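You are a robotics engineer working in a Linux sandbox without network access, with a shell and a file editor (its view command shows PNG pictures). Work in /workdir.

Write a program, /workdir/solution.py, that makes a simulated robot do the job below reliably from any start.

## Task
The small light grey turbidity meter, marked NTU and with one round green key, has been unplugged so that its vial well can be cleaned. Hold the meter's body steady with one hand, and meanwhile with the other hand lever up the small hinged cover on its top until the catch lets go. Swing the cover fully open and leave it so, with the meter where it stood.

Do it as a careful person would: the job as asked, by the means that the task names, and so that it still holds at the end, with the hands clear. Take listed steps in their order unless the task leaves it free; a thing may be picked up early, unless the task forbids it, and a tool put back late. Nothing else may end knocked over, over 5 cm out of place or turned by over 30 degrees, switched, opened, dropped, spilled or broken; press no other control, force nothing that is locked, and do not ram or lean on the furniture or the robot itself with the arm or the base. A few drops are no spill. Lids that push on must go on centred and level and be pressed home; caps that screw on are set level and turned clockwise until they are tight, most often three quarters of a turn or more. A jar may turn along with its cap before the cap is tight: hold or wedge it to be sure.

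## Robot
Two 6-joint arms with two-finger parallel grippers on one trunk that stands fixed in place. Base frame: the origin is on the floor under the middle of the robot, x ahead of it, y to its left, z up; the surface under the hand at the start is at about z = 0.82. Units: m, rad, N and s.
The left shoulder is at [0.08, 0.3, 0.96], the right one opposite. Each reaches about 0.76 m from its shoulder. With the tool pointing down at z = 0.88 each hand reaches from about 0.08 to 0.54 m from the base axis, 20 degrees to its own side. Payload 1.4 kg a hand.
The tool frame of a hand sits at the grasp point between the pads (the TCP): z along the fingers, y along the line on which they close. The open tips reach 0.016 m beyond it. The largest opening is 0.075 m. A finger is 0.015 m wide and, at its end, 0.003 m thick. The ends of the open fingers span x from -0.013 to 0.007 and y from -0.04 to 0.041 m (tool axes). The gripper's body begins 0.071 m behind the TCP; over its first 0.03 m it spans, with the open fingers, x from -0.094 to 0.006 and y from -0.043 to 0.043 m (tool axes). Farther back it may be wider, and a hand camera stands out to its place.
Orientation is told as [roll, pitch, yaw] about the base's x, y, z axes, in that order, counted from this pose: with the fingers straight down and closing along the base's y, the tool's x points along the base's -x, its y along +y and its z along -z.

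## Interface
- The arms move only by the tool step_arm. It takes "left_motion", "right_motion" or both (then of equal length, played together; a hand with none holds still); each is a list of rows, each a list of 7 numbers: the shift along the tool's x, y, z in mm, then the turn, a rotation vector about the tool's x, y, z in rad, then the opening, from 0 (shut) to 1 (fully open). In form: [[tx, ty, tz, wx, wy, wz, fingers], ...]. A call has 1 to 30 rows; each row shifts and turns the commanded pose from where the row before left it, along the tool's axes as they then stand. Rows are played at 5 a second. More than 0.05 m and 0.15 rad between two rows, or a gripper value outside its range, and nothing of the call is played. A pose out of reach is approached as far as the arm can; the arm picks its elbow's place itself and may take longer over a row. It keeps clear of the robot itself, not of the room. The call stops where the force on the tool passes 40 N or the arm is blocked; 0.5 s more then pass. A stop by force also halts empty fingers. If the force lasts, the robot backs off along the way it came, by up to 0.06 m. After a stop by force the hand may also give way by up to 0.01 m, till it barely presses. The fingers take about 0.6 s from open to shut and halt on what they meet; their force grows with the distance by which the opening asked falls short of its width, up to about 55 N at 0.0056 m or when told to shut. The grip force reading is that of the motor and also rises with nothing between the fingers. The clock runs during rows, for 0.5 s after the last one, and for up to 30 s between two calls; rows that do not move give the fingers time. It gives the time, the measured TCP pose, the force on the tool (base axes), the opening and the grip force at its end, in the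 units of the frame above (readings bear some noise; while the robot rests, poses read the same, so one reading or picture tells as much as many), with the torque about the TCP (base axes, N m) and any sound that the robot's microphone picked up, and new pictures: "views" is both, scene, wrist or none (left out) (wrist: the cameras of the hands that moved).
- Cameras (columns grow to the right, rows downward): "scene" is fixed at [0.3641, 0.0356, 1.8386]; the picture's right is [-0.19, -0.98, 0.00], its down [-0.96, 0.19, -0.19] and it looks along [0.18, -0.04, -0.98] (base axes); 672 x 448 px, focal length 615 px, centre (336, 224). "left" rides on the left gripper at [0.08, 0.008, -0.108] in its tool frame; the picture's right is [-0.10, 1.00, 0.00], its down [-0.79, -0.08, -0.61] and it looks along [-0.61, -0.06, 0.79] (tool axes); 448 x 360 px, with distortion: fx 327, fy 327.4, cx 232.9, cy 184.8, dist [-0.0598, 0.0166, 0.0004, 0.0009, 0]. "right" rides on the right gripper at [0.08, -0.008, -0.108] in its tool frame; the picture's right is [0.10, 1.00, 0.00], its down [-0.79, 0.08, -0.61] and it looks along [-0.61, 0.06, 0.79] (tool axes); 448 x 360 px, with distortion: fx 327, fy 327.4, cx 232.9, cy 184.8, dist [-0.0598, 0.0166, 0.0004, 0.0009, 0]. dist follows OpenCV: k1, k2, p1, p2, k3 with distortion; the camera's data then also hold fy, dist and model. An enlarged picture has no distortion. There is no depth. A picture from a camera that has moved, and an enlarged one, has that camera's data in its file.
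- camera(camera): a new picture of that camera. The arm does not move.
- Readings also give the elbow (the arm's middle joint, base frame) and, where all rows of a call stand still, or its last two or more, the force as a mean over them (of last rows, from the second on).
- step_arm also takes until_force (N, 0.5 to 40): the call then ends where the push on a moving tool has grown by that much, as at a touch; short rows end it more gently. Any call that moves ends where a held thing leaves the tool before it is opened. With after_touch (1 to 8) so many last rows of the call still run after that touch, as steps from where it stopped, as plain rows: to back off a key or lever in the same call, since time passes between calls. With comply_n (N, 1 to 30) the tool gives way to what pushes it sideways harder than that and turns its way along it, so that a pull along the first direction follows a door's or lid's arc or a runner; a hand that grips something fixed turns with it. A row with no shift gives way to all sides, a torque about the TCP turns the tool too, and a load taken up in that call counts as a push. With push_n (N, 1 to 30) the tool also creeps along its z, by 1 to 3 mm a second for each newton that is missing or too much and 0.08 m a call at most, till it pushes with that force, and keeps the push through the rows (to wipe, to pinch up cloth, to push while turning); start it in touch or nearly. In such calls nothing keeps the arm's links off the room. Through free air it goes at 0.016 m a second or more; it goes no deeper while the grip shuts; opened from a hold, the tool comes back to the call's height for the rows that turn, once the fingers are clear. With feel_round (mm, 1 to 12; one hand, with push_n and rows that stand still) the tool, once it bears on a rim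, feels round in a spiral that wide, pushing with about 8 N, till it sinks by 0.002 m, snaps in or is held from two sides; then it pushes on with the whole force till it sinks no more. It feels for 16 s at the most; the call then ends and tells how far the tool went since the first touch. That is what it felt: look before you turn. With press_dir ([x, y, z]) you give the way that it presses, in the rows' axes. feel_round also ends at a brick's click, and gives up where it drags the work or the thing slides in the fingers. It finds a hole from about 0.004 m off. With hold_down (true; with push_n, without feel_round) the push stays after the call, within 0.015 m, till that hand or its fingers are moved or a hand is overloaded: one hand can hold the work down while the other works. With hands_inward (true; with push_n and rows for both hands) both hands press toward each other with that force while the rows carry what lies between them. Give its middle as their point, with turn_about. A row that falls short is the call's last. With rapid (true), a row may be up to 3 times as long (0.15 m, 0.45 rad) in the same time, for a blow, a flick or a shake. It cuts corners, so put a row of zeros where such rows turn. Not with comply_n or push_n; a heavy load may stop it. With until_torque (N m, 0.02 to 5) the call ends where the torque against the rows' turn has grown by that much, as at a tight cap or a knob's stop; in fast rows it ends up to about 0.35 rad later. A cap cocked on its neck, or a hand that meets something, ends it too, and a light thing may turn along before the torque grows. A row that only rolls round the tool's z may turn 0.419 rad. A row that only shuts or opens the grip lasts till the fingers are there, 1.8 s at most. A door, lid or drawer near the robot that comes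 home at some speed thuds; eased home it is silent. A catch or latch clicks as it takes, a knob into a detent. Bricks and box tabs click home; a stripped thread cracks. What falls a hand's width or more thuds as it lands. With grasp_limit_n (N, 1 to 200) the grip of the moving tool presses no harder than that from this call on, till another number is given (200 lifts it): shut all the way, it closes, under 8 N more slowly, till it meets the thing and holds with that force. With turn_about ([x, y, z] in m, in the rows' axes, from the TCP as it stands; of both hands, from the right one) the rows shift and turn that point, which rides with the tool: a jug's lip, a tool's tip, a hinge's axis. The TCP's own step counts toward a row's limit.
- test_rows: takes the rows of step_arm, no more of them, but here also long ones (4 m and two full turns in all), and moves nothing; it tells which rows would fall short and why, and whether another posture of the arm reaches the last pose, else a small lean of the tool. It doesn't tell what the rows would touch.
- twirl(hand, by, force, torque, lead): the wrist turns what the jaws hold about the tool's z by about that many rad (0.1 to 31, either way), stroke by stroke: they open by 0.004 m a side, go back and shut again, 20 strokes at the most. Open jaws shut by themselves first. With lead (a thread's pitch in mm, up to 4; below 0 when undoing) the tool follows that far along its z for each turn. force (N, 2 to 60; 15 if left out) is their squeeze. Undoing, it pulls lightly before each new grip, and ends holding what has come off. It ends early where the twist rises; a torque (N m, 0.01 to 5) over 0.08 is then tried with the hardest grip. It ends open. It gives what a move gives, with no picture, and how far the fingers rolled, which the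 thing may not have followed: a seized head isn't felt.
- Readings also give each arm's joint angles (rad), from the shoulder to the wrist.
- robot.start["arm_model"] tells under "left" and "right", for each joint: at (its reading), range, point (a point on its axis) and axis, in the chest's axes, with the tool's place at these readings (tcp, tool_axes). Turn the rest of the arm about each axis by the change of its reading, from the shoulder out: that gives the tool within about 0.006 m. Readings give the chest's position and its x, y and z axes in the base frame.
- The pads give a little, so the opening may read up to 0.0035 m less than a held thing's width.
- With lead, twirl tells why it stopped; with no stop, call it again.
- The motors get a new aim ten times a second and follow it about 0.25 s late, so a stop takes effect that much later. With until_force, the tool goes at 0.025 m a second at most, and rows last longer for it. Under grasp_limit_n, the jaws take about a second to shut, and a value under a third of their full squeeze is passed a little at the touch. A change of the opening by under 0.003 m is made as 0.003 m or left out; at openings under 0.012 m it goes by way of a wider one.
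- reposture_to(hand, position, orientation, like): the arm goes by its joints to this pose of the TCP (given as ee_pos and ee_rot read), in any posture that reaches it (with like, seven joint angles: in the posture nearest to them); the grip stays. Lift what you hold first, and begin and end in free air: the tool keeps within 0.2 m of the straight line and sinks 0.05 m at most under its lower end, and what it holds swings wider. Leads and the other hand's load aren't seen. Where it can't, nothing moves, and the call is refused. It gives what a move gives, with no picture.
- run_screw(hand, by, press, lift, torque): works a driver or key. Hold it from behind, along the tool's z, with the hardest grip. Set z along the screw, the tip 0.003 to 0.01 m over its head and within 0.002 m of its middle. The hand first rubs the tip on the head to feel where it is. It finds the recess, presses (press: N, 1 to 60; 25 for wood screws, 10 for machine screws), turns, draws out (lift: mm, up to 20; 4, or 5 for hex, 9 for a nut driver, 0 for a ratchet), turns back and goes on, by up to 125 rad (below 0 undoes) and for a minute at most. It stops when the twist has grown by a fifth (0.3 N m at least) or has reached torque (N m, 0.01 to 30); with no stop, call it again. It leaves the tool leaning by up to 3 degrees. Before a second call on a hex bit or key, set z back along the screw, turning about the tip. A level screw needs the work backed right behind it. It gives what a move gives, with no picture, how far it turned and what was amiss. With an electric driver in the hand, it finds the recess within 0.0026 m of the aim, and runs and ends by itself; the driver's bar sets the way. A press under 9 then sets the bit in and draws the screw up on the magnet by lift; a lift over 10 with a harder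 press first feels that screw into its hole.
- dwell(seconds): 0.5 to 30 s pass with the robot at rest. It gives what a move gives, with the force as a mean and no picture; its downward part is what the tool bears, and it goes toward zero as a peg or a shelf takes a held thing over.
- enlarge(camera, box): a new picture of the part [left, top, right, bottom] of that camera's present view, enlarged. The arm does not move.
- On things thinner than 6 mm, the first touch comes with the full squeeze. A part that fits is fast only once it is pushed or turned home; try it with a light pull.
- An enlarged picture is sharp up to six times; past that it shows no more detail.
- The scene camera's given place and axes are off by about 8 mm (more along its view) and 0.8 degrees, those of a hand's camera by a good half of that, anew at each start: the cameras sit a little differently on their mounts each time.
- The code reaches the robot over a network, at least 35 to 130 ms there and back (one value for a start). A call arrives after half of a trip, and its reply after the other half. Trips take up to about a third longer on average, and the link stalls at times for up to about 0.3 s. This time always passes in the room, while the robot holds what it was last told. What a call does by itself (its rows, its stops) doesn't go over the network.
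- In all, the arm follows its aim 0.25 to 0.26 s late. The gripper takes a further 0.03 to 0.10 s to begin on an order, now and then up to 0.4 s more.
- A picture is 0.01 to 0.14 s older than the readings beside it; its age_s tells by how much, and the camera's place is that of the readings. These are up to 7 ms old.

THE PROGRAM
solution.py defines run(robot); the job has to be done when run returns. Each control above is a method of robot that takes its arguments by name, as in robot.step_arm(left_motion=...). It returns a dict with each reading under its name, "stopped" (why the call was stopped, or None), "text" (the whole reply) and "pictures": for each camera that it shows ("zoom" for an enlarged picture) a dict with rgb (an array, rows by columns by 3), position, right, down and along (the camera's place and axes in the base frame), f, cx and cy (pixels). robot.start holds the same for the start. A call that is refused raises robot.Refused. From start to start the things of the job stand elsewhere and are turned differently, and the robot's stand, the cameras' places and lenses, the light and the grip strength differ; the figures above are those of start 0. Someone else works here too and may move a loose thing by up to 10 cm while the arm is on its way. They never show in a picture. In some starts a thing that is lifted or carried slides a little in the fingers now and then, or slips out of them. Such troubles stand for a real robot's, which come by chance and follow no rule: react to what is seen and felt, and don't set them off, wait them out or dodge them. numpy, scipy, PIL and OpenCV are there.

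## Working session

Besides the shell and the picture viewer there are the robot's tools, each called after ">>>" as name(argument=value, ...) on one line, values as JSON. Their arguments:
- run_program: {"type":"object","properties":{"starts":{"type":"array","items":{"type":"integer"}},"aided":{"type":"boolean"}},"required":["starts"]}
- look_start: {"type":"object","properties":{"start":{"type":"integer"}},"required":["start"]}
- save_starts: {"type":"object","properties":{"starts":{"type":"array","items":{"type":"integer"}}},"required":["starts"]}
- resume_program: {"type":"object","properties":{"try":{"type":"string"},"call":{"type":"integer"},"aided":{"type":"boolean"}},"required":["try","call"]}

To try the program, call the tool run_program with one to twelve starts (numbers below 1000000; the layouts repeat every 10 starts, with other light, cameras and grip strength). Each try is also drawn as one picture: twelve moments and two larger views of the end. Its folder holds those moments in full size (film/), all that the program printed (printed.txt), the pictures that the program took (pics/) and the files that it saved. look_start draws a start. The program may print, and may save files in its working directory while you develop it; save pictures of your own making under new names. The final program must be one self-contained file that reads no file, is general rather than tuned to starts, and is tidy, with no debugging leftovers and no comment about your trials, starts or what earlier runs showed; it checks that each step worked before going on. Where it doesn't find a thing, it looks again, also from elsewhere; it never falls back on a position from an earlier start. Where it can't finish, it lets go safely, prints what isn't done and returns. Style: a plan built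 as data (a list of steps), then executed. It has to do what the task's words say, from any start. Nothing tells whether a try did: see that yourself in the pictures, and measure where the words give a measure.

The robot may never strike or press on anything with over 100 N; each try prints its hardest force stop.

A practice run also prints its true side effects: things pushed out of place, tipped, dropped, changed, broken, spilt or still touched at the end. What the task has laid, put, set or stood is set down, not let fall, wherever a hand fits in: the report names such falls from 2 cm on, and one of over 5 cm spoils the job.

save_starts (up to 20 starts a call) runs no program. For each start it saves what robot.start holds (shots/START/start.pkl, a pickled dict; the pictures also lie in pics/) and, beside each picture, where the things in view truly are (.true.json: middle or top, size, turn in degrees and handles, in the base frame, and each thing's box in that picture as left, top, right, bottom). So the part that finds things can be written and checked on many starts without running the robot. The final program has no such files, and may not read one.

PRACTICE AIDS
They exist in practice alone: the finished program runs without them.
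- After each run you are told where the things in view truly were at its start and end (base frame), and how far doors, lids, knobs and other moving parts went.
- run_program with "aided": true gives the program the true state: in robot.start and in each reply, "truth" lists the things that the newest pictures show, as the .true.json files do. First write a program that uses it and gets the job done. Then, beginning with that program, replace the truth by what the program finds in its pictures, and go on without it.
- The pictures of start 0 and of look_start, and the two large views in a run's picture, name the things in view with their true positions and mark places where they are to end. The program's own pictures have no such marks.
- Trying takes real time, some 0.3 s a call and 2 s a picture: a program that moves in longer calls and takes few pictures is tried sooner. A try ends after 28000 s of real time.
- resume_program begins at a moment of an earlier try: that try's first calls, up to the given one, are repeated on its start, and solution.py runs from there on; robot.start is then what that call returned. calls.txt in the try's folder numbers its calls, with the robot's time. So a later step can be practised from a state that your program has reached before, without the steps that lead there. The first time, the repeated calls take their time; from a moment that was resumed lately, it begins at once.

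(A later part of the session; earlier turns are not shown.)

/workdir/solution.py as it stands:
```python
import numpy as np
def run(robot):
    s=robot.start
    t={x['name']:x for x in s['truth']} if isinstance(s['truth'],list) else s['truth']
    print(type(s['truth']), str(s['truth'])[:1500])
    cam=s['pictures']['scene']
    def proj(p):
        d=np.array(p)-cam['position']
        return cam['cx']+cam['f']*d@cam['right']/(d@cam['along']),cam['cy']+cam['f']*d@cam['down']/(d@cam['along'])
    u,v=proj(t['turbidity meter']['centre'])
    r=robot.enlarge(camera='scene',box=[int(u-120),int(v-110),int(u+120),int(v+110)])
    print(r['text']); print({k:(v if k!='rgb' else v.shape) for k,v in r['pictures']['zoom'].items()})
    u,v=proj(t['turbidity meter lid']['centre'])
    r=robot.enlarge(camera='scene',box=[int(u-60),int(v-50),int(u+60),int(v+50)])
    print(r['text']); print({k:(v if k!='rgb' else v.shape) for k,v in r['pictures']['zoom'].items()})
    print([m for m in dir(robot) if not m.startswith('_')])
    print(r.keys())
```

>>> run_program(starts=[4,6], aided=true)

```text
start 4: the program ran to its end; ended at 0 s after 2 calls; force stops 0; side effects: none; picture: runs/003_start4/film.png
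truly, at the start (base frame, m): turbidity meter middle [0.535, 0.152, 0.862], turned 147.0 degrees; turbidity meter lid middle [0.504, 0.104, 0.933], turned to -0.0 degrees (shut 0.0, open 90.0); cuvette middle [0.33, 0.294, 0.849], turned -89.0 degrees; cuvette middle [0.33, 0.32, 0.849], turned -113.0 degrees; cuvette rack middle [0.33, 0.32, 0.831], turned -90.0 degrees; extraction flask middle [0.31, -0.26, 0.873], turned -90.0 degrees; cuvette middle [0.33, 0.347, 0.849], turned -113.0 degrees; cuvette middle [0.33, 0.373, 0.849], turned -84.0 degrees; turbidity meter read key middle [0.552, 0.252, 0.874], slid to -0.0 (shut 0.0, open 0.002); bottle-top dispenser middle [0.536, -0.16, 0.97], turned -90.0 degrees; centrifuge cupboard left drawer middle [0.441, -0.3, 0.67], slid to 0.0 (shut 0.0, open 0.39); turbidity meter power key middle [0.619, 0.208, 0.874], slid to -0.0 (shut 0.0, open 0.002); bottle-top dispenser volume dial middle [0.57, -0.198, 1.063], turned to 90.0 degrees (shut 0.0, open 180.0); spectrophotometer wavelength dial middle [0.518, 0.525, 0.953], turned to 0.0 degrees (shut 0.0, open 270.0); spectrophotometer power key middle [0.597, 0.5, 0.97], slid to -0.0 (shut 0.0, open 0.002); photometry cupboard right drawer middle [0.441, 0.1, 0.67], slid to 0.0 (shut 0.0, open 0.39)
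truly, at the end (base frame, m): turbidity meter middle [0.535, 0.152, 0.862], turned 147.0 degrees; turbidity meter lid middle [0.504, 0.104, 0.933], turned to -0.0 degrees (shut 0.0, open 90.0); cuvette middle [0.33, 0.294, 0.849], turned -89.0 degrees; cuvette middle [0.33, 0.32, 0.849], turned -113.0 degrees; cuvette rack middle [0.33, 0.32, 0.831], turned -90.0 degrees; extraction flask middle [0.31, -0.26, 0.873], turned -90.0 degrees; cuvette middle [0.33, 0.347, 0.849], turned -113.0 degrees; cuvette middle [0.33, 0.373, 0.849], turned -84.0 degrees; turbidity meter read key middle [0.552, 0.252, 0.874], slid to -0.0 (shut 0.0, open 0.002); bottle-top dispenser middle [0.536, -0.16, 0.97], turned -90.0 degrees; centrifuge cupboard left drawer middle [0.441, -0.3, 0.67], slid to 0.0 (shut 0.0, open 0.39); turbidity meter power key middle [0.619, 0.208, 0.874], slid to -0.0 (shut 0.0, open 0.002); bottle-top dispenser volume dial middle [0.57, -0.198, 1.063], turned to 90.0 degrees (shut 0.0, open 180.0); spectrophotometer wavelength dial middle [0.518, 0.525, 0.953], turned to 0.0 degrees (shut 0.0, open 270.0); spectrophotometer power key middle [0.597, 0.5, 0.97], slid to -0.0 (shut 0.0, open 0.002); photometry cupboard right drawer middle [0.441, 0.1, 0.67], slid to 0.0 (shut 0.0, open 0.39)
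truly, parts that move: turbidity meter lid turns from 0 (shut) to 90 (open) degrees: -0 at the start, -0 to -0 on the way, -0 at the end; turbidity meter read key slides from 0 (shut) to 2 (open) mm: -0 at the start, -0 to -0 on the way, -0 at the end; centrifuge cupboard left drawer slides from 0 (shut) to 390 (open) mm: 0 at the start, 0 to 0 on the way, 0 at the end; turbidity meter power key slides from 0 (shut) to 2 (open) mm: -0 at the start, -0 to -0 on the way, -0 at the end; bottle-top dispenser volume dial turns from 0 (shut) to 180 (open) degrees: 90 at the start, 90 to 90 on the way, 90 at the end; spectrophotometer wavelength dial turns from 0 (shut) to 270 (open) degrees: 0 at the start, 0 to 0 on the way, 0 at the end; spectrophotometer power key slides from 0 (shut) to 2 (open) mm: -0 at the start, -0 to -0 on the way, -0 at the end; photometry cupboard right drawer slides from 0 (shut) to 390 (open) mm: 0 at the start, 0 to 0 on the way, 0 at the end
<class 'list'> [{'name': 'turbidity meter', 'centre': [0.535, 0.152, 0.862], 'size': [0.2, 0.25, 0.085], 'yaw': 147.0, 'tilt': 0, 'foot_top_z': [0.82, 0.905]}, {'name': 'turbidity meter lid', 'centre': [0.504, 0.104, 0.933], 'handles': [[0.513, 0.119, 0.966]], 'moves': 'turns', 'axis': [0.84, -0.55, 0.0], 'pivot': [0.482, 0.071, 0.909], 'now': -0.0, 'shut_open': [0.0, 90.0]}, {'name': 'cuvette', 'centre': [0.33, 0.294, 0.849], 'size': [0.013, 0.013, 0.05], 'yaw': -89.0, 'tilt': 0, 'foot_top_z': [0.824, 0.874]}, {'name': 'cuvette', 'centre': [0.33, 0.32, 0.849], 'size': [0.013, 0.013, 0.05], 'yaw': -113.0, 'tilt': 0, 'foot_top_z': [0.824, 0.874]}, {'name': 'cuvette rack', 'centre': [0.33, 0.32, 0.831], 'size': [0.143, 0.026, 0.022], 'yaw': -90.0, 'tilt': 0, 'foot_top_z': [0.82, 0.842]}, {'name': 'extraction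 flask', 'centre': [0.31, -0.26, 0.873], 'size': [0.064, 0.064, 0.105], 'yaw': -90.0, 'tilt': 0, 'foot_top_z': [0.82, 0.925]}, {'name': 'cuvette', 'centre': [0.33, 0.347, 0.849], 'size': [0.013, 0.013, 0.05], 'yaw': -113.0, 'tilt': 0, 'foot_top_z': [0.824, 0.874]}, {'name': 'cuvette', 'centre': [0.33, 0.373, 0.849], 'size': [0.013, 0.013, 0.05], 'yaw': -84.0, 'tilt': 0, 'foot_top_z': [0.824, 0.874]}, {'name': 'turbidity meter read key', 'centre': [0.552, 0.252, 0.874], 'handles': [[0.553, 0.252, 0.875]], 'moves': 'slides', 'axis': [-0.18, -0.27, -0.94], 'now': -0.0, 'shut_open': [0.0, 0.002]}, {'name': 'bottle-top dispenser', 'centre': [0.536, -0.16, 0.97], 'size': [0.132, 0.201, 0.3], 'ya
2.04 times; it has an f, cx and cy of its own
{'position': array([ 0.1363, -0.0059,  1.8067]), 'right': array([ 0.1473, -0.9891,  0.    ]), 'down': array([-0.9227, -0.1375, -0.3601]), 'along': array([ 0.3562,  0.0531, -0.9329]), 'f': 1253.2, 'cx': 456.1, 'cy': 285.1, 'age_s': 0.025, 'rgb': (448, 672, 3)}
4.48 times; it has an f, cx and cy of its own
{'position': array([ 0.1363, -0.0059,  1.8067]), 'right': array([ 0.1473, -0.9891,  0.    ]), 'down': array([-0.9227, -0.1375, -0.3601]), 'along': array([ 0.3562,  0.0531, -0.9329]), 'f': 2757.1, 'cx': 497.3, 'cy': 340.5, 'age_s': 0.018, 'rgb': (448, 672, 3)}
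['Refused', 'start']
dict_keys(['stopped', 'text', '4.48 times; it has an f, cx and cy of its own', 'truth', 'pictures'])

start 6: the program ran to its end; ended at 0 s after 2 calls; force stops 0; side effects: none; picture: runs/003_start6/film.png
truly, at the start (base frame, m): turbidity meter middle [0.532, 0.083, 0.862], turned -96.0 degrees; turbidity meter lid middle [0.589, 0.076, 0.933], turned to -0.0 degrees (shut 0.0, open 90.0); cuvette middle [0.33, 0.273, 0.849], turned -84.0 degrees; cuvette middle [0.33, 0.247, 0.849], turned -113.0 degrees; cuvette middle [0.33, 0.22, 0.849], turned -113.0 degrees; extraction flask middle [0.31, -0.36, 0.873], turned -90.0 degrees; cuvette rack middle [0.33, 0.22, 0.831], turned -90.0 degrees; cuvette middle [0.33, 0.194, 0.849], turned -89.0 degrees; turbidity meter power key middle [0.444, 0.133, 0.874], slid to -0.0 (shut 0.0, open 0.002); bottle-top dispenser middle [0.536, -0.26, 0.97], turned -90.0 degrees; turbidity meter read key middle [0.435, 0.053, 0.874], slid to -0.0 (shut 0.0, open 0.002); bottle-top dispenser plunger middle [0.57, -0.26, 1.165], slid to -0.0 (shut 0.0, open 0.035); bench centrifuge middle [0.606, -0.6, 0.93], turned -90.0 degrees; spectrophotometer middle [0.635, 0.58, 0.905], turned -90.0 degrees
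truly, at the end (base frame, m): turbidity meter middle [0.532, 0.083, 0.862], turned -96.0 degrees; turbidity meter lid middle [0.589, 0.076, 0.933], turned to -0.0 degrees (shut 0.0, open 90.0); cuvette middle [0.33, 0.273, 0.849], turned -84.0 degrees; cuvette middle [0.33, 0.247, 0.849], turned -113.0 degrees; cuvette middle [0.33, 0.22, 0.849], turned -113.0 degrees; extraction flask middle [0.31, -0.36, 0.873], turned -90.0 degrees; cuvette rack middle [0.33, 0.22, 0.831], turned -90.0 degrees; cuvette middle [0.33, 0.194, 0.849], turned -89.0 degrees; turbidity meter power key middle [0.444, 0.133, 0.874], slid to -0.0 (shut 0.0, open 0.002); bottle-top dispenser middle [0.536, -0.26, 0.97], turned -90.0 degrees; turbidity meter read key middle [0.435, 0.053, 0.874], slid to -0.0 (shut 0.0, open 0.002); bottle-top dispenser plunger middle [0.57, -0.26, 1.165], slid to -0.0 (shut 0.0, open 0.035); bench centrifuge middle [0.606, -0.6, 0.93], turned -90.0 degrees; spectrophotometer middle [0.635, 0.58, 0.905], turned -90.0 degrees
truly, parts that move: turbidity meter lid turns from 0 (shut) to 90 (open) degrees: -0 at the start, -0 to -0 on the way, -0 at the end; turbidity meter power key slides from 0 (shut) to 2 (open) mm: -0 at the start, -0 to -0 on the way, -0 at the end; turbidity meter read key slides from 0 (shut) to 2 (open) mm: -0 at the start, -0 to -0 on the way, -0 at the end; bottle-top dispenser plunger slides from 0 (shut) to 35 (open) mm: -0 at the start, -0 to -0 on the way, -0 at the end
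<class 'list'> [{'name': 'turbidity meter', 'centre': [0.532, 0.083, 0.862], 'size': [0.2, 0.25, 0.085], 'yaw': -96.0, 'tilt': 0, 'foot_top_z': [0.82, 0.905]}, {'name': 'turbidity meter lid', 'centre': [0.589, 0.076, 0.933], 'handles': [[0.572, 0.078, 0.966]], 'moves': 'turns', 'axis': [0.11, 0.99, 0.0], 'pivot': [0.628, 0.072, 0.909], 'now': -0.0, 'shut_open': [0.0, 90.0]}, {'name': 'cuvette', 'centre': [0.33, 0.273, 0.849], 'size': [0.013, 0.013, 0.05], 'yaw': -84.0, 'tilt': 0, 'foot_top_z': [0.824, 0.874]}, {'name': 'cuvette', 'centre': [0.33, 0.247, 0.849], 'size': [0.013, 0.013, 0.05], 'yaw': -113.0, 'tilt': 0, 'foot_top_z': [0.824, 0.874]}, {'name': 'cuvette', 'centre': [0.33, 0.22, 0.849], 'size': [0.013, 0.013, 0.05], 'yaw': -113.0, 'tilt': 0, 'foot_top_z': [0.824, 0.874]}, {'name': 'extraction flask', 'centre': [0.31, -0.36, 0.873], 'size': [0.064, 0.064, 0.105], 'yaw': -90.0, 'tilt': 0, 'foot_top_z': [0.82, 0.925]}, {'name': 'cuvette rack', 'centre': [0.33, 0.22, 0.831], 'size': [0.143, 0.026, 0.022], 'yaw': -90.0, 'tilt': 0, 'foot_top_z': [0.82, 0.842]}, {'name': 'cuvette', 'centre': [0.33, 0.194, 0.849], 'size': [0.013, 0.013, 0.05], 'yaw': -89.0, 'tilt': 0, 'foot_top_z': [0.824, 0.874]}, {'name': 'turbidity meter power key', 'centre': [0.444, 0.133, 0.874], 'handles': [[0.444, 0.133, 0.875]], 'moves': 'slides', 'axis': [0.33, -0.04, -0.94], 'now': -0.0, 'shut_open': [0.0, 0.002]}, {'name': 'bottle-top dispenser', 'centre': [0.536, -0.26, 0.97], 'size': [0.132, 0.201, 0.3], 'yaw
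2.04 times; it has an f, cx and cy of its own
{'position': array([0.3818, 0.2872, 1.7805]), 'right': array([-0.9213, -0.3888,  0.    ]), 'down': array([-0.3614,  0.8565, -0.3685]), 'along': array([ 0.1433, -0.3395, -0.9296]), 'f': 1253.2, 'cx': 415.4, 'cy': 79.4, 'age_s': 0.02, 'rgb': (448, 672, 3)}
4.48 times; it has an f, cx and cy of its own
{'position': array([0.3818, 0.2872, 1.7805]), 'right': array([-0.9213, -0.3888,  0.    ]), 'down': array([-0.3614,  0.8565, -0.3685]), 'along': array([ 0.1433, -0.3395, -0.9296]), 'f': 2757.1, 'cx': 676.5, 'cy': 49.3, 'age_s': 0.037, 'rgb': (448, 672, 3)}
['Refused', 'start']
dict_keys(['stopped', 'text', '4.48 times; it has an f, cx and cy of its own', 'truth', 'pictures'])
```

```bash
cd /workdir; ls runs/003_start4 runs/003_start4/*; cat > /workdir/mont.py <<'E'
import sys
from PIL import Image
def mont(files,out,cols=2,scale=1.0):
    ims=[Image.open(f).convert('RGB') if isinstance(f,str) else Image.fromarray(f) for f in files]
    ims=[i.resize((int(i.width*scale),int(i.height*scale)),Image.LANCZOS) for i in ims]
    w=max(i.width for i in ims);h=max(i.height for i in ims)
    W=Image.new('RGB',(w*cols,h*((len(ims)+cols-1)//cols)))
    for k,i in enumerate(ims): W.paste(i,((k%cols)*w,(k//cols)*h))
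    W.save(out)
if __name__=='__main__':
    mont(sys.argv[4:],sys.argv[1],int(sys.argv[2]),float(sys.argv[3]))
E
python3 mont.py /tmp/a.png 2 1 runs/003_start4/pics/*zoom*.png runs/003_start6/pics/*zoom*.png
```

```text
runs/003_start4/calls.txt
runs/003_start4/film.png
runs/003_start4/printed.txt
runs/003_start4/solution.py

runs/003_start4:
calls.txt
film
film.png
pics
printed.txt
solution.py

runs/003_start4/film:
00_0s.png
01_0s.png
02_0s.png
03_0s.png
04_0s.png
05_0s.png
06_0s.png
07_0s.png
08_0s.png
09_0s.png
10_0s.png
11_0s.png

runs/003_start4/pics:
000_left.json
000_left.png
000_right.json
000_right.png
000_scene.json
000_scene.png
001_zoom.json
001_zoom.png
002_zoom.json
002_zoom.png
```

View /tmp/a.png

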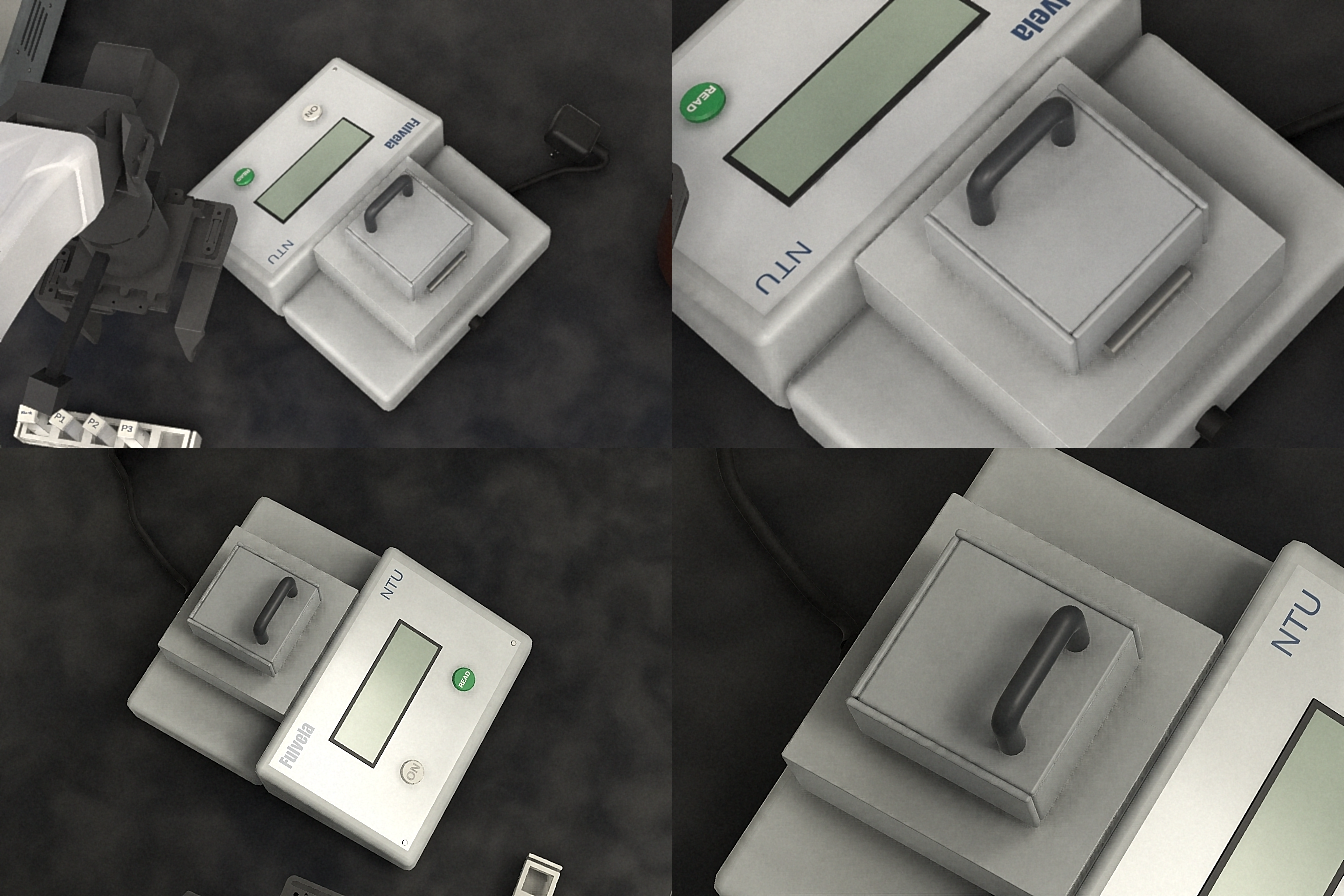

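View /workdir/runs/003_start6/film.png

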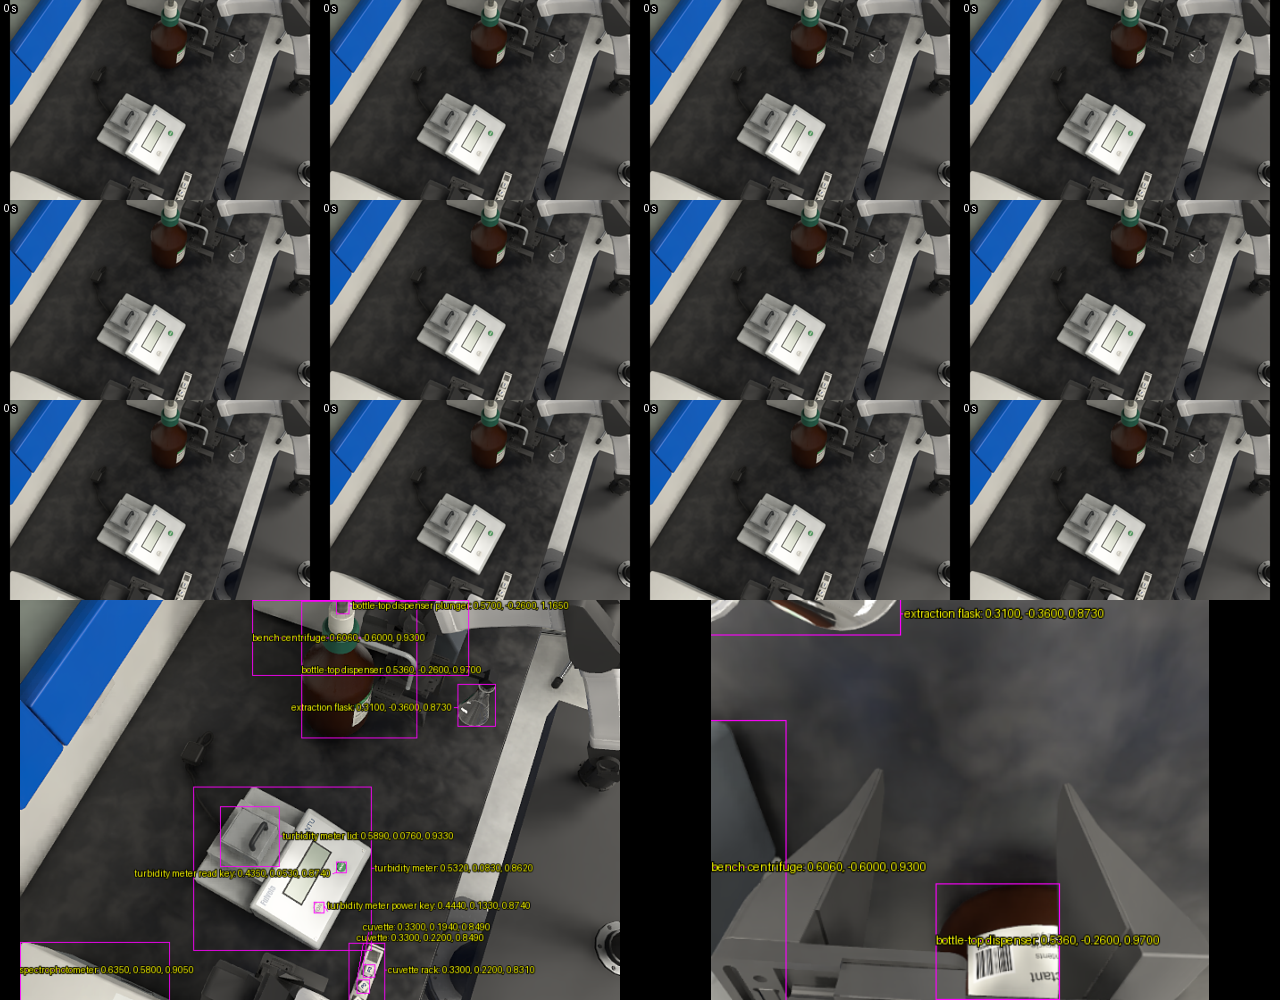

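```bash
cd /workdir; mkdir -p src; cat > /tmp/k.py <<'E'
import pickle,numpy as np
np.set_printoptions(precision=4,suppress=True,linewidth=200)
for i in (0,2,4,6,9):
  s=pickle.load(open(f'shots/{i}/start.pkl','rb'))
  for h in ('left','right'):
    m=s['arm_model'][h];P=np.array(m['point']);A=np.array(m['axis']);R=np.array(m['tool_axes']).T;t=np.array(m['tcp']);q=np.array(m['at'])
    # wrist point
    a,b=A[5],A[6]
    x=np.linalg.lstsq(np.c_[a,-b],P[6]-P[5],rcond=None)[0];W=P[5]+x[0]*a
    u=P[3]-P[1];f=P[4]-P[3];w=W-P[4]
    el=lambda v:np.arctan2(np.hypot(v[0],v[1])*np.sign(v[0]),v[2])
    print(h,'L',np.linalg.norm(u).round(4),np.linalg.norm(f).round(4),np.linalg.norm(w).round(4),'w_tool',R.T@(W-t),'ang',np.array([el(u)-q[1],el(f)-el(u)-q[3],(el(w)-el(f)-q[4]+np.pi)%(2*np.pi)-np.pi]),'a6',R.T@b,'a5',R.T@a,q[[0,5,6]])
E
python3 /tmp/k.py
```

```text
left L 0.264 0.2522 0.074 w_tool [-0.044  -0.     -0.1663] ang [ 0.0001 -0.2405  0.241 ] a6 [-0. -0. -1.] a5 [-1.0001  0.005  -0.0001] [ 0.0047  1.5647 -0.0051]
right L 0.264 0.2523 0.074 w_tool [-0.044  -0.     -0.1663] ang [-0.0001 -0.2403  0.2404] a6 [-0.     -0.      1.0001] a5 [ 1.     -0.0058 -0.    ] [-0.004   1.5739  0.0058]
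left L 0.264 0.2522 0.074 w_tool [-0.044   0.     -0.1663] ang [ 0.     -0.2402  0.2413] a6 [-0.  0. -1.] a5 [-1.      0.0061  0.    ] [-0.0056  1.5757 -0.0061]
right L 0.264 0.2522 0.074 w_tool [-0.044   0.     -0.1663] ang [ 0.0001 -0.2401  0.2404] a6 [-0.      0.      1.0001] a5 [1.     0.0057 0.    ] [-0.004   1.5628 -0.0058]
left L 0.264 0.2522 0.0741 w_tool [-0.044   0.0001 -0.1662] ang [ 0.0001 -0.2405  0.2412] a6 [-0.      0.     -0.9999] a5 [-1.     0.005  0.   ] [ 0.0044  1.5629 -0.0051]
right L 0.264 0.2522 0.0739 w_tool [-0.044   0.     -0.1664] ang [ 0.0001 -0.2402  0.2391] a6 [ 0. -0.  1.] a5 [ 0.9794 -0.2017  0.0001] [0.2037 1.5769 0.203 ]
left L 0.2639 0.2523 0.074 w_tool [-0.044   0.0001 -0.1663] ang [-0.0001 -0.2403  0.2399] a6 [ 0.     -0.     -1.0001] a5 [-1.0001  0.004   0.    ] [ 0.001   1.5642 -0.004 ]
right L 0.264 0.2522 0.074 w_tool [-0.044   0.     -0.1663] ang [ 0.0001 -0.2403  0.2403] a6 [-0.  0.  1.] a5 [ 1.     -0.0036 -0.    ] [-0.0031  1.5745  0.0037]
left L 0.264 0.2523 0.0741 w_tool [-0.044   0.0001 -0.1662] ang [-0.0001 -0.2404  0.2413] a6 [ 0. -0. -1.] a5 [-0.9999  0.0056  0.0001] [-0.0045  1.564  -0.0056]
right L 0.264 0.2523 0.0739 w_tool [-0.044  -0.     -0.1663] ang [-0.0001 -0.2398  0.2393] a6 [0.     0.     1.0001] a5 [1.     0.0041 0.    ] [-0.0047  1.5649 -0.004 ]
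```

```bash
cd /workdir; cat > src/x_lib.py <<'E'
import numpy as np, pickle, json
from scipy.spatial.transform import Rotation as Rot
np.set_printoptions(precision=4,suppress=True,linewidth=200)
R0=np.diag([-1.,1,-1])
def rx(a): return Rot.from_rotvec([a,0,0]).as_matrix()
def ry(a): return Rot.from_rotvec([0,a,0]).as_matrix()
def rz(a): return Rot.from_rotvec([0,0,a]).as_matrix()
def pose(R,p):
    T=np.eye(4);T[:3,:3]=R;T[:3,3]=p;return T
def rpy2R(r): return Rot.from_euler('xyz',r).as_matrix()@R0
def R2rpy(R): return Rot.from_matrix(R@R0.T).as_euler('xyz')
def read(r,h): return pose(rpy2R(r[h+'_ee_rot']),r[h+'_ee_pos'])
L1,L2,L3=0.264,0.2522,0.074
WT=np.array([-0.044,0,-0.1663]);BEND=0.2403
LIM=np.array([[-2.58,3.02],[-1.536,2.059],[0.035,3.054],[-1.536,1.536],[0.035,3.107],[-2.059,2.059]])
def fk(h,q):
    s=1 if h=='right' else -1
    B=np.array([0.06,-0.3*s,0.96]);H=rz(s*q[0]);d=lambda a:H@np.array([np.sin(a),0,np.cos(a)])
    S=B+H@[0.02,0,0];E=S+L1*d(q[1]);F=E+L2*d(q[1]+q[2]-BEND);a=q[1]+q[2]+q[3];W=F+L3*d(a)
    R=H@ry(a-np.pi)@rx(-s*(q[4]-np.pi/2))@rz(-s*q[5])@R0
    return pose(R,W-R@WT)
def ik(h,T):
    s=1 if h=='right' else -1
    R=T[:3,:3];W=T[:3,3]+R@WT-np.array([0.06,-0.3*s,0.96])
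    b=np.arctan2(W[1],W[0]);M=rz(-b)@R@R0.T
    al,be,ga=Rot.from_matrix(M).as_euler('YXZ')
    a=al+np.pi
    r=np.hypot(W[0],W[1])-0.02-L3*np.sin(a);z=W[2]-L3*np.cos(a);D=np.hypot(r,z)
    c=(D*D-L1*L1-L2*L2)/(2*L1*L2)
    if abs(c)>1: return None
    e=np.arccos(c);a2=np.arctan2(r,z)-np.arctan2(L2*np.sin(e),L1+L2*np.cos(e))
    q=np.array([s*b,a2,e+BEND,a-a2-e-BEND,np.pi/2-s*be,-s*ga])
    q[3]=(q[3]+np.pi)%(2*np.pi)-np.pi
    return q
def jq(r,h): return np.delete(np.array(r[h+'_joint angles']),2)
def rows_between(Ts,w,maxd=0.02,maxa=0.1):
    rows=[]
    for A,B in zip(Ts[:-1],Ts[1:]):
        rv=Rot.from_matrix(A[:3,:3].T@B[:3,:3]).as_rotvec();dp=B[:3,3]-A[:3,3]
        n=max(1,int(np.ceil(max(np.linalg.norm(dp)/maxd,np.linalg.norm(rv)/maxa))))
        for k in range(n):
            Rk=A[:3,:3]@Rot.from_rotvec(rv*k/n).as_matrix()
            rows.append([*(Rk.T@dp/n*1000),*(rv/n),w])
    return [[float(x) for x in r] for r in rows]
class Bot:
    def __init__(s,robot):
        s.robot=robot;s.r=dict(robot.start);s.w={'left':1.0,'right':1.0};s.log=[]
        s.cmd={h:read(s.r,h) for h in s.w}
    def T(s,h): return read(s.r,h)
    def upd(s,r):
        s.r.update(r);s.log.append(r);return r
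    def go(s,h,Ts,w=None,maxd=0.02,maxa=0.1,views='none',**kw):
        if w is not None: s.w[h]=w
        if not isinstance(Ts,list): Ts=[Ts]
        rows=rows_between([s.cmd[h]]+Ts,s.w[h],maxd,maxa)
        for i in range(0,len(rows),30):
            r=s.upd(s.robot.step_arm(**{h+'_motion':rows[i:i+30]},views=views if i+30>=len(rows) else 'none',**kw))
            if r['stopped']:
                print('STOP',r['stopped']);s.cmd[h]=s.T(h);return r
        s.cmd[h]=Ts[-1];return r
    def show(s,h,tag=''):
        T=s.T(h);C=s.cmd[h]
        print(tag,h,'t',s.r['time_s'],'pos',T[:3,3],'err mm',((T[:3,3]-C[:3,3])*1000).round(1),'deg',np.degrees(Rot.from_matrix(T[:3,:3]@C[:3,:3].T).as_rotvec()).round(1),'F',s.r[h+'_force'],'w',s.r[h+'_width'],s.r[h+'_gripper_force'])
    def zoom(s,p,half):
        cam=s.robot.start['pictures']['scene'];u,v=proj(cam,p)
        u=np.clip(u,half*1.5,672-half*1.5);v=np.clip(v,half,448-half)
        return s.upd(s.robot.enlarge(camera='scene',box=[int(u-half*1.5),int(v-half),int(u+half*1.5),int(v+half)]))
    def save(s): pickle.dump([s.robot.start]+s.log,open('log.pkl','wb'))
def proj(cam,p):
    d=np.array(p)-cam['position']
    return cam['cx']+cam['f']*d@cam['right']/(d@cam['along']),cam['cy']+cam['f']*d@cam['down']/(d@cam['along'])
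def meterT(truth):
    t={x['name']:x for x in truth}['turbidity meter']
    return pose(rz(np.radians(t['yaw'])),[*t['centre'][:2],0.82])
def tool(p,head,lean,roll=0):
    return pose(rz(np.radians(head))@ry(-np.radians(lean))@R0@rz(np.radians(roll)),p)
E
cat > /tmp/k.py <<'E'
exec(open('src/x_lib.py').read())
for i in (0,2,4,5):
  s=pickle.load(open(f'shots/{i}/start.pkl','rb'))
  for h in ('left','right'):
    q=jq(s,h);T=fk(h,q);print(h,T[:3,3]-s[h+'_ee_pos'],R2rpy(T[:3,:3])-s[h+'_ee_rot'],ik(h,read(s,h))-q)
for q in np.random.uniform([-1,0,0.5,-1,0.6,-2],[1,1,2,1,2.5,2],(4,6)):
  print(ik('left',fk('left',q))-q,ik('right',fk('right',q))-q)
E
python3 /tmp/k.py
cat > src/e1.py <<'E'
def run(robot):
    b=Bot(robot);M=meterT(robot.start['truth']);h='left'
    print(robot.step_arm(left_motion=[[0,0,0,0,0,0,1]]*3)['text'])
    T=b.T(h);T[2,3]=1.03;b.go(h,T);b.show(h)
    b.zoom(T[:3,3]+[0.02,0,0.1],90)
    H=(M@[0,0.04,0.146,1])[:3]
    def view(head,lean,roll,back,up,side=0,w=1):
        T=tool(H,head,lean,roll);T[:3,3]+=-back*T[:3,2]+[0,0,up]+side*T[:3,1]
        q=ik(h,T);print('q',q)
        b.go(h,T,w=w,views='wrist');b.show(h);print('   q',jq(b.r,h))
        b.zoom(T[:3,3]-0.09*T[:3,2],100)
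    view(-30,30,0,0.10,0.02)
    view(-30,45,0,0.10,0.02)
    view(-30,60,0,0.12,0.01)
    view(-30,45,0,0.05,0.02)
    view(-30,70,0,0.12,0.05,w=0)
    view(-30,85,90,0.16,0.1)
    view(-30,85,-90,0.16,0.1,w=0)
    view(-30,40,-70,0.1,0.03)
    view(-30,40,70,0.1,0.03)
    b.save()
E
cat src/x_lib.py src/e1.py > solution.py
```

```text
left [-0.0003  0.0002 -0.0001] [0.0002 0.0014 0.    ] [ 0.0005 -0.0004  0.0001 -0.0011 -0.0002  0.0005]
right [-0.0004  0.0003 -0.0002] [-0.0002  0.0024  0.003 ] [-0.0011 -0.0011  0.0005 -0.0017 -0.0001  0.0019]
left [ 0.0003  0.0001 -0.0003] [ 0.0002  0.0004 -0.002 ] [-0.0002 -0.0017  0.0013 -0.     -0.0002  0.0018]
right [0.0002 0.0006 0.0001] [-0.0002 -0.0006  0.001 ] [-0.0024 -0.0001  0.0007  0.     -0.0002 -0.0014]
left [-0.0001 -0.0001  0.0001] [ 0.0002 -0.0006 -0.001 ] [-0.0005  0.0009 -0.001   0.0007 -0.0002  0.0005]
right [-0.      0.0003 -0.    ] [0.0006 0.0004 0.002 ] [-0.0008 -0.0006  0.0008 -0.0004  0.0007  0.0012]
left [-0.0004 -0.0003  0.0002] [ 0.0002  0.0004 -0.    ] [-0.0009  0.0012 -0.0011 -0.0006 -0.0003 -0.0009]
right [-0.0002  0.0003 -0.0001] [ 0.0008  0.0006 -0.    ] [-0.0005 -0.     -0.0004  0.      0.0009 -0.0005]
[-0.  0. -0.  0.  0.  0.] [-0.  0. -0.  0.  0.  0.]
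[-0.  0. -0.  0.  0. -0.] [-0.  0. -0.  0. -0. -0.]
[ 0.  0. -0.  0.  0.  0.] [ 0.  0. -0.  0.  0.  0.]
[-0. -0.  0. -0.  0.  0.] [-0. -0.  0. -0.  0.  0.]
```

>>> run_program(starts=[3], aided=true)

```text
start 3: the program ran to its end; ended at 33 s after 22 calls; force stops 0; side effects: none; picture: runs/004_start3/film.png
truly, at the start (base frame, m): turbidity meter middle [0.503, 0.051, 0.862], turned 23.0 degrees; turbidity meter lid middle [0.481, 0.103, 0.933], turned to -0.0 degrees (shut 0.0, open 90.0); cuvette middle [0.33, 0.297, 0.849], turned -113.0 degrees; cuvette middle [0.33, 0.323, 0.849], turned -84.0 degrees; cuvette middle [0.33, 0.27, 0.849], turned -113.0 degrees; cuvette rack middle [0.33, 0.27, 0.831], turned -90.0 degrees; extraction flask middle [0.31, -0.31, 0.873], turned -90.0 degrees; cuvette middle [0.33, 0.244, 0.849], turned -89.0 degrees; turbidity meter plug middle [0.5, 0.228, 0.85], turned 17.0 degrees; bottle-top dispenser middle [0.536, -0.21, 0.97], turned -90.0 degrees; turbidity meter cord middle [0.522, 0.146, 0.851]; spectrophotometer wavelength dial middle [0.518, 0.475, 0.953], turned to 0.0 degrees (shut 0.0, open 270.0); centrifuge cupboard left drawer middle [0.441, -0.35, 0.67], slid to 0.0 (shut 0.0, open 0.39); bottle-top dispenser volume dial middle [0.57, -0.248, 1.063], turned to 90.0 degrees (shut 0.0, open 180.0); spectrophotometer power key middle [0.597, 0.45, 0.97], slid to -0.0 (shut 0.0, open 0.002); photometry cupboard left drawer middle [0.441, 0.45, 0.67], slid to 0.0 (shut 0.0, open 0.39)
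truly, at the end (base frame, m): turbidity meter middle [0.503, 0.051, 0.862], turned 23.0 degrees; turbidity meter lid middle [0.481, 0.103, 0.933], turned to -0.0 degrees (shut 0.0, open 90.0); extraction flask middle [0.31, -0.31, 0.873], turned -90.0 degrees; bottle-top dispenser middle [0.536, -0.21, 0.97], turned -90.0 degrees; turbidity meter cord middle [0.522, 0.146, 0.851]; centrifuge cupboard left drawer middle [0.441, -0.35, 0.67], slid to 0.0 (shut 0.0, open 0.39); turbidity meter plug middle [0.5, 0.228, 0.85], turned 17.0 degrees; bottle-top dispenser volume dial middle [0.57, -0.248, 1.063], turned to 90.0 degrees (shut 0.0, open 180.0); turbidity meter power key middle [0.503, -0.05, 0.874], slid to -0.0 (shut 0.0, open 0.002); turbidity meter read key middle [0.577, -0.018, 0.874], slid to -0.0 (shut 0.0, open 0.002); cuvette rack middle [0.33, 0.27, 0.831], turned -90.0 degrees; bench centrifuge speed dial middle [0.415, -0.565, 0.977], turned to 0.0 degrees (shut 0.0, open 270.0); bench centrifuge middle [0.606, -0.55, 0.93], turned -90.0 degrees; bottle-top dispenser plunger middle [0.57, -0.21, 1.165], slid to -0.0 (shut 0.0, open 0.035); spectrophotometer wavelength dial middle [0.518, 0.475, 0.953], turned to 0.0 degrees (shut 0.0, open 270.0); spectrophotometer power key middle [0.597, 0.45, 0.97], slid to -0.0 (shut 0.0, open 0.002)
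truly, parts that move: turbidity meter lid turns from 0 (shut) to 90 (open) degrees: -0 at the start, -0 to -0 on the way, -0 at the end; spectrophotometer wavelength dial turns from 0 (shut) to 270 (open) degrees: 0 at the start, 0 to 0 on the way, 0 at the end; centrifuge cupboard left drawer slides from 0 (shut) to 390 (open) mm: 0 at the start, 0 to 0 on the way, 0 at the end; bottle-top dispenser volume dial turns from 0 (shut) to 180 (open) degrees: 90 at the start, 90 to 90 on the way, 90 at the end; spectrophotometer power key slides from 0 (shut) to 2 (open) mm: -0 at the start, -0 to -0 on the way, -0 at the end; photometry cupboard left drawer slides from 0 (shut) to 390 (open) mm: 0 at the start, 0 to 0 on the way, 0 at the end; turbidity meter power key slides from 0 (shut) to 2 (open) mm: -0 at the start, -0 to -0 on the way, -0 at the end; turbidity meter read key slides from 0 (shut) to 2 (open) mm: -0 at the start, -0 to -0 on the way, -0 at the end
ce: [0.0, 0.6, -0.6]
right_mean force: [-0.09, -0.03, 0.1]
right_wrist_torque: [-0.02, 0.0, -0.02]
right_width: 0.075
right_gripper_force: 0.1
right_joint angles: [0.005, 0.464, 0.0, 1.628, 1.044, 1.566, -0.005]
right_elbow: [0.198, -0.2989, 1.1959]
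left joints allow a turn about the tool's z of: [2.094, -2.094]
chest position: [-0.0001, -0.0001, 0.9601]
chest axes: [[1.0, 0.0, 0.0], [0.0, 1.0, 0.0], [0.0, 0.0, 1.0]]
 left t 3.5 pos [0.3959 0.3001 1.0109] err mm [ -1.6  -0.2 -19.1] deg [-0.  -0.2 -0.1] F [1.4, -0.7, -0.5] w 0.075 0.0
q [ 0.4452  0.3556  1.0681  1.1956  1.5316 -0.0679]
 left t 6.2 pos [0.4412 0.1142 1.0471] err mm [ -2.9   1.4 -25.5] deg [0.2 0.8 0.3] F [3.4, -1.7, 1.7] w 0.075 0.1
   q [ 0.445  0.316  1.223  1.093  1.531 -0.063]
q [ 0.43   -0.0065  1.6829  0.682   1.5047 -0.0662]
 left t 7.6 pos [0.4234 0.1229 1.0365] err mm [ -2.7  -0.3 -20.2] deg [ 0.3  0.1 -0.1] F [5.6, -2.5, 2.9] w 0.075 0.2
   q [ 0.435 -0.021  1.777  0.606  1.51  -0.066]
q [ 0.4046 -0.3223  2.1967  0.2231  1.4678 -0.0597]
 left t 9.0 pos [0.3951 0.1399 1.0171] err mm [ -2.3   0.1 -18.9] deg [ 0.4 -0.  -0. ] F [1.5, -2.6, 2.4] w 0.075 0.1
   q [ 0.412 -0.321  2.269  0.154  1.478 -0.063]
q [ 0.4393  0.1185  1.6913  0.5482  1.5112 -0.0597]
 left t 10.8 pos [0.4544 0.1072 1.0031] err mm [ -2.4   1.7 -18.3] deg [-0.3 -0.7 -0.1] F [-4.1, 3.0, -2.8] w 0.075 0.1
   q [ 0.438  0.101  1.789  0.456  1.51  -0.063]
q [ 0.3897 -0.4589  2.3331  0.0485  1.445  -0.046 ]
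 left t 12.6 pos [0.3892 0.1433 1.0385] err mm [ -0.5  -0.9 -18.5] deg [ 0.7 -0.1  0.2] F [2.8, -2.8, 1.7] w 0.0 39.0
   q [ 0.401 -0.45   2.398 -0.023  1.464 -0.052]
q [ 0.6164 -0.8069  2.7841 -0.3188  1.6632 -1.5627]
 left t 16.6 pos [0.3476 0.1677 1.0612] err mm [ -1.7   0.2 -18.7] deg [-0.1 -0.   0.1] F [0.8, -1.4, 2.7] w 0.075 0.2
   q [ 0.623 -0.787  2.857 -0.412  1.672 -1.56 ]
q [ 0.0687 -0.7013  2.7529 -0.3838  1.1177  1.5282]
 left t 24.4 pos [0.3482 0.1684 1.0625] err mm [ -1.1   0.9 -17.4] deg [ 0.6 -0.8  0.1] F [-0.6, -2.2, 1.0] w 0.0 40.7
   q [ 0.066 -0.675  2.822 -0.487  1.119  1.517]
q [0.3021 0.0345 1.6049 0.8162 1.4291 1.0509]
 left t 27.0 pos [0.4289 0.1214 1.0534] err mm [ -2.8   1.4 -19.2] deg [-0.2 -0.6 -0. ] F [-5.0, 1.0, -3.9] w 0.075 0.1
   q [0.3   0.005 1.717 0.723 1.428 1.049]
q [ 0.5596  0.0023  1.64    0.8015  1.594  -1.1941]
 left t 32.8 pos [0.4304 0.1201 1.0512] err mm [ -1.3   0.1 -21.4] deg [0.1 0.1 0.2] F [1.7, -0.3, 0.9] w 0.075 0.0
   q [ 0.564 -0.009  1.735  0.721  1.599 -1.189]
```

```bash
cd /workdir; R=runs/004_start3; head -14 $R/printed.txt; head -5 $R/calls.txt | cut -c1-400; ls $R; python3 mont.py /tmp/a.png 3 1 $R/pics/*_left.png; python3 mont.py /tmp/b.png 3 0.75 $R/pics/*_zoom.png; ls $R/pics | grep png | tr '\n' ' '
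```

```text
time_s: 1.2
left_ee_pos: [0.3976, 0.3005, 0.8863]
left_ee_rot: [-0.007, -0.004, 0.0]
left_force: [-0.2, 0.7, -0.3]
left_mean force: [0.14, 0.18, 0.1]
left_wrist_torque: [-0.05, 0.0, 0.04]
left_width: 0.075
left_gripper_force: 0.2
left_joint angles: [-0.005, 0.464, 0.0, 1.625, 1.049, 1.564, -0.005]
left_elbow: [0.198, 0.3009, 1.1959]
right_ee_pos: [0.3981, -0.2974, 0.8854]
right_ee_rot: [0.005, -0.005, 0.01]
right_force: [0.0, 0.6, -0.6]
right_mean force: [-0.09, -0.03, 0.1]
1 1.2 s step_arm
2 3.5 s step_arm
3 3.6 s enlarge
4 6.2 s step_arm
5 6.4 s enlarge
calls.txt
film
film.png
log.pkl
pics
printed.txt
solution.py
000_left.png 000_right.png 000_scene.png 003_zoom.png 004_left.png 006_zoom.png 007_left.png 008_zoom.png 009_left.png 010_zoom.png 011_left.png 012_zoom.png 013_left.png 015_zoom.png 016_left.png 017_zoom.png 020_left.png 021_zoom.png 022_left.png 023_zoom.png 024_left.png 026_zoom.png 
```

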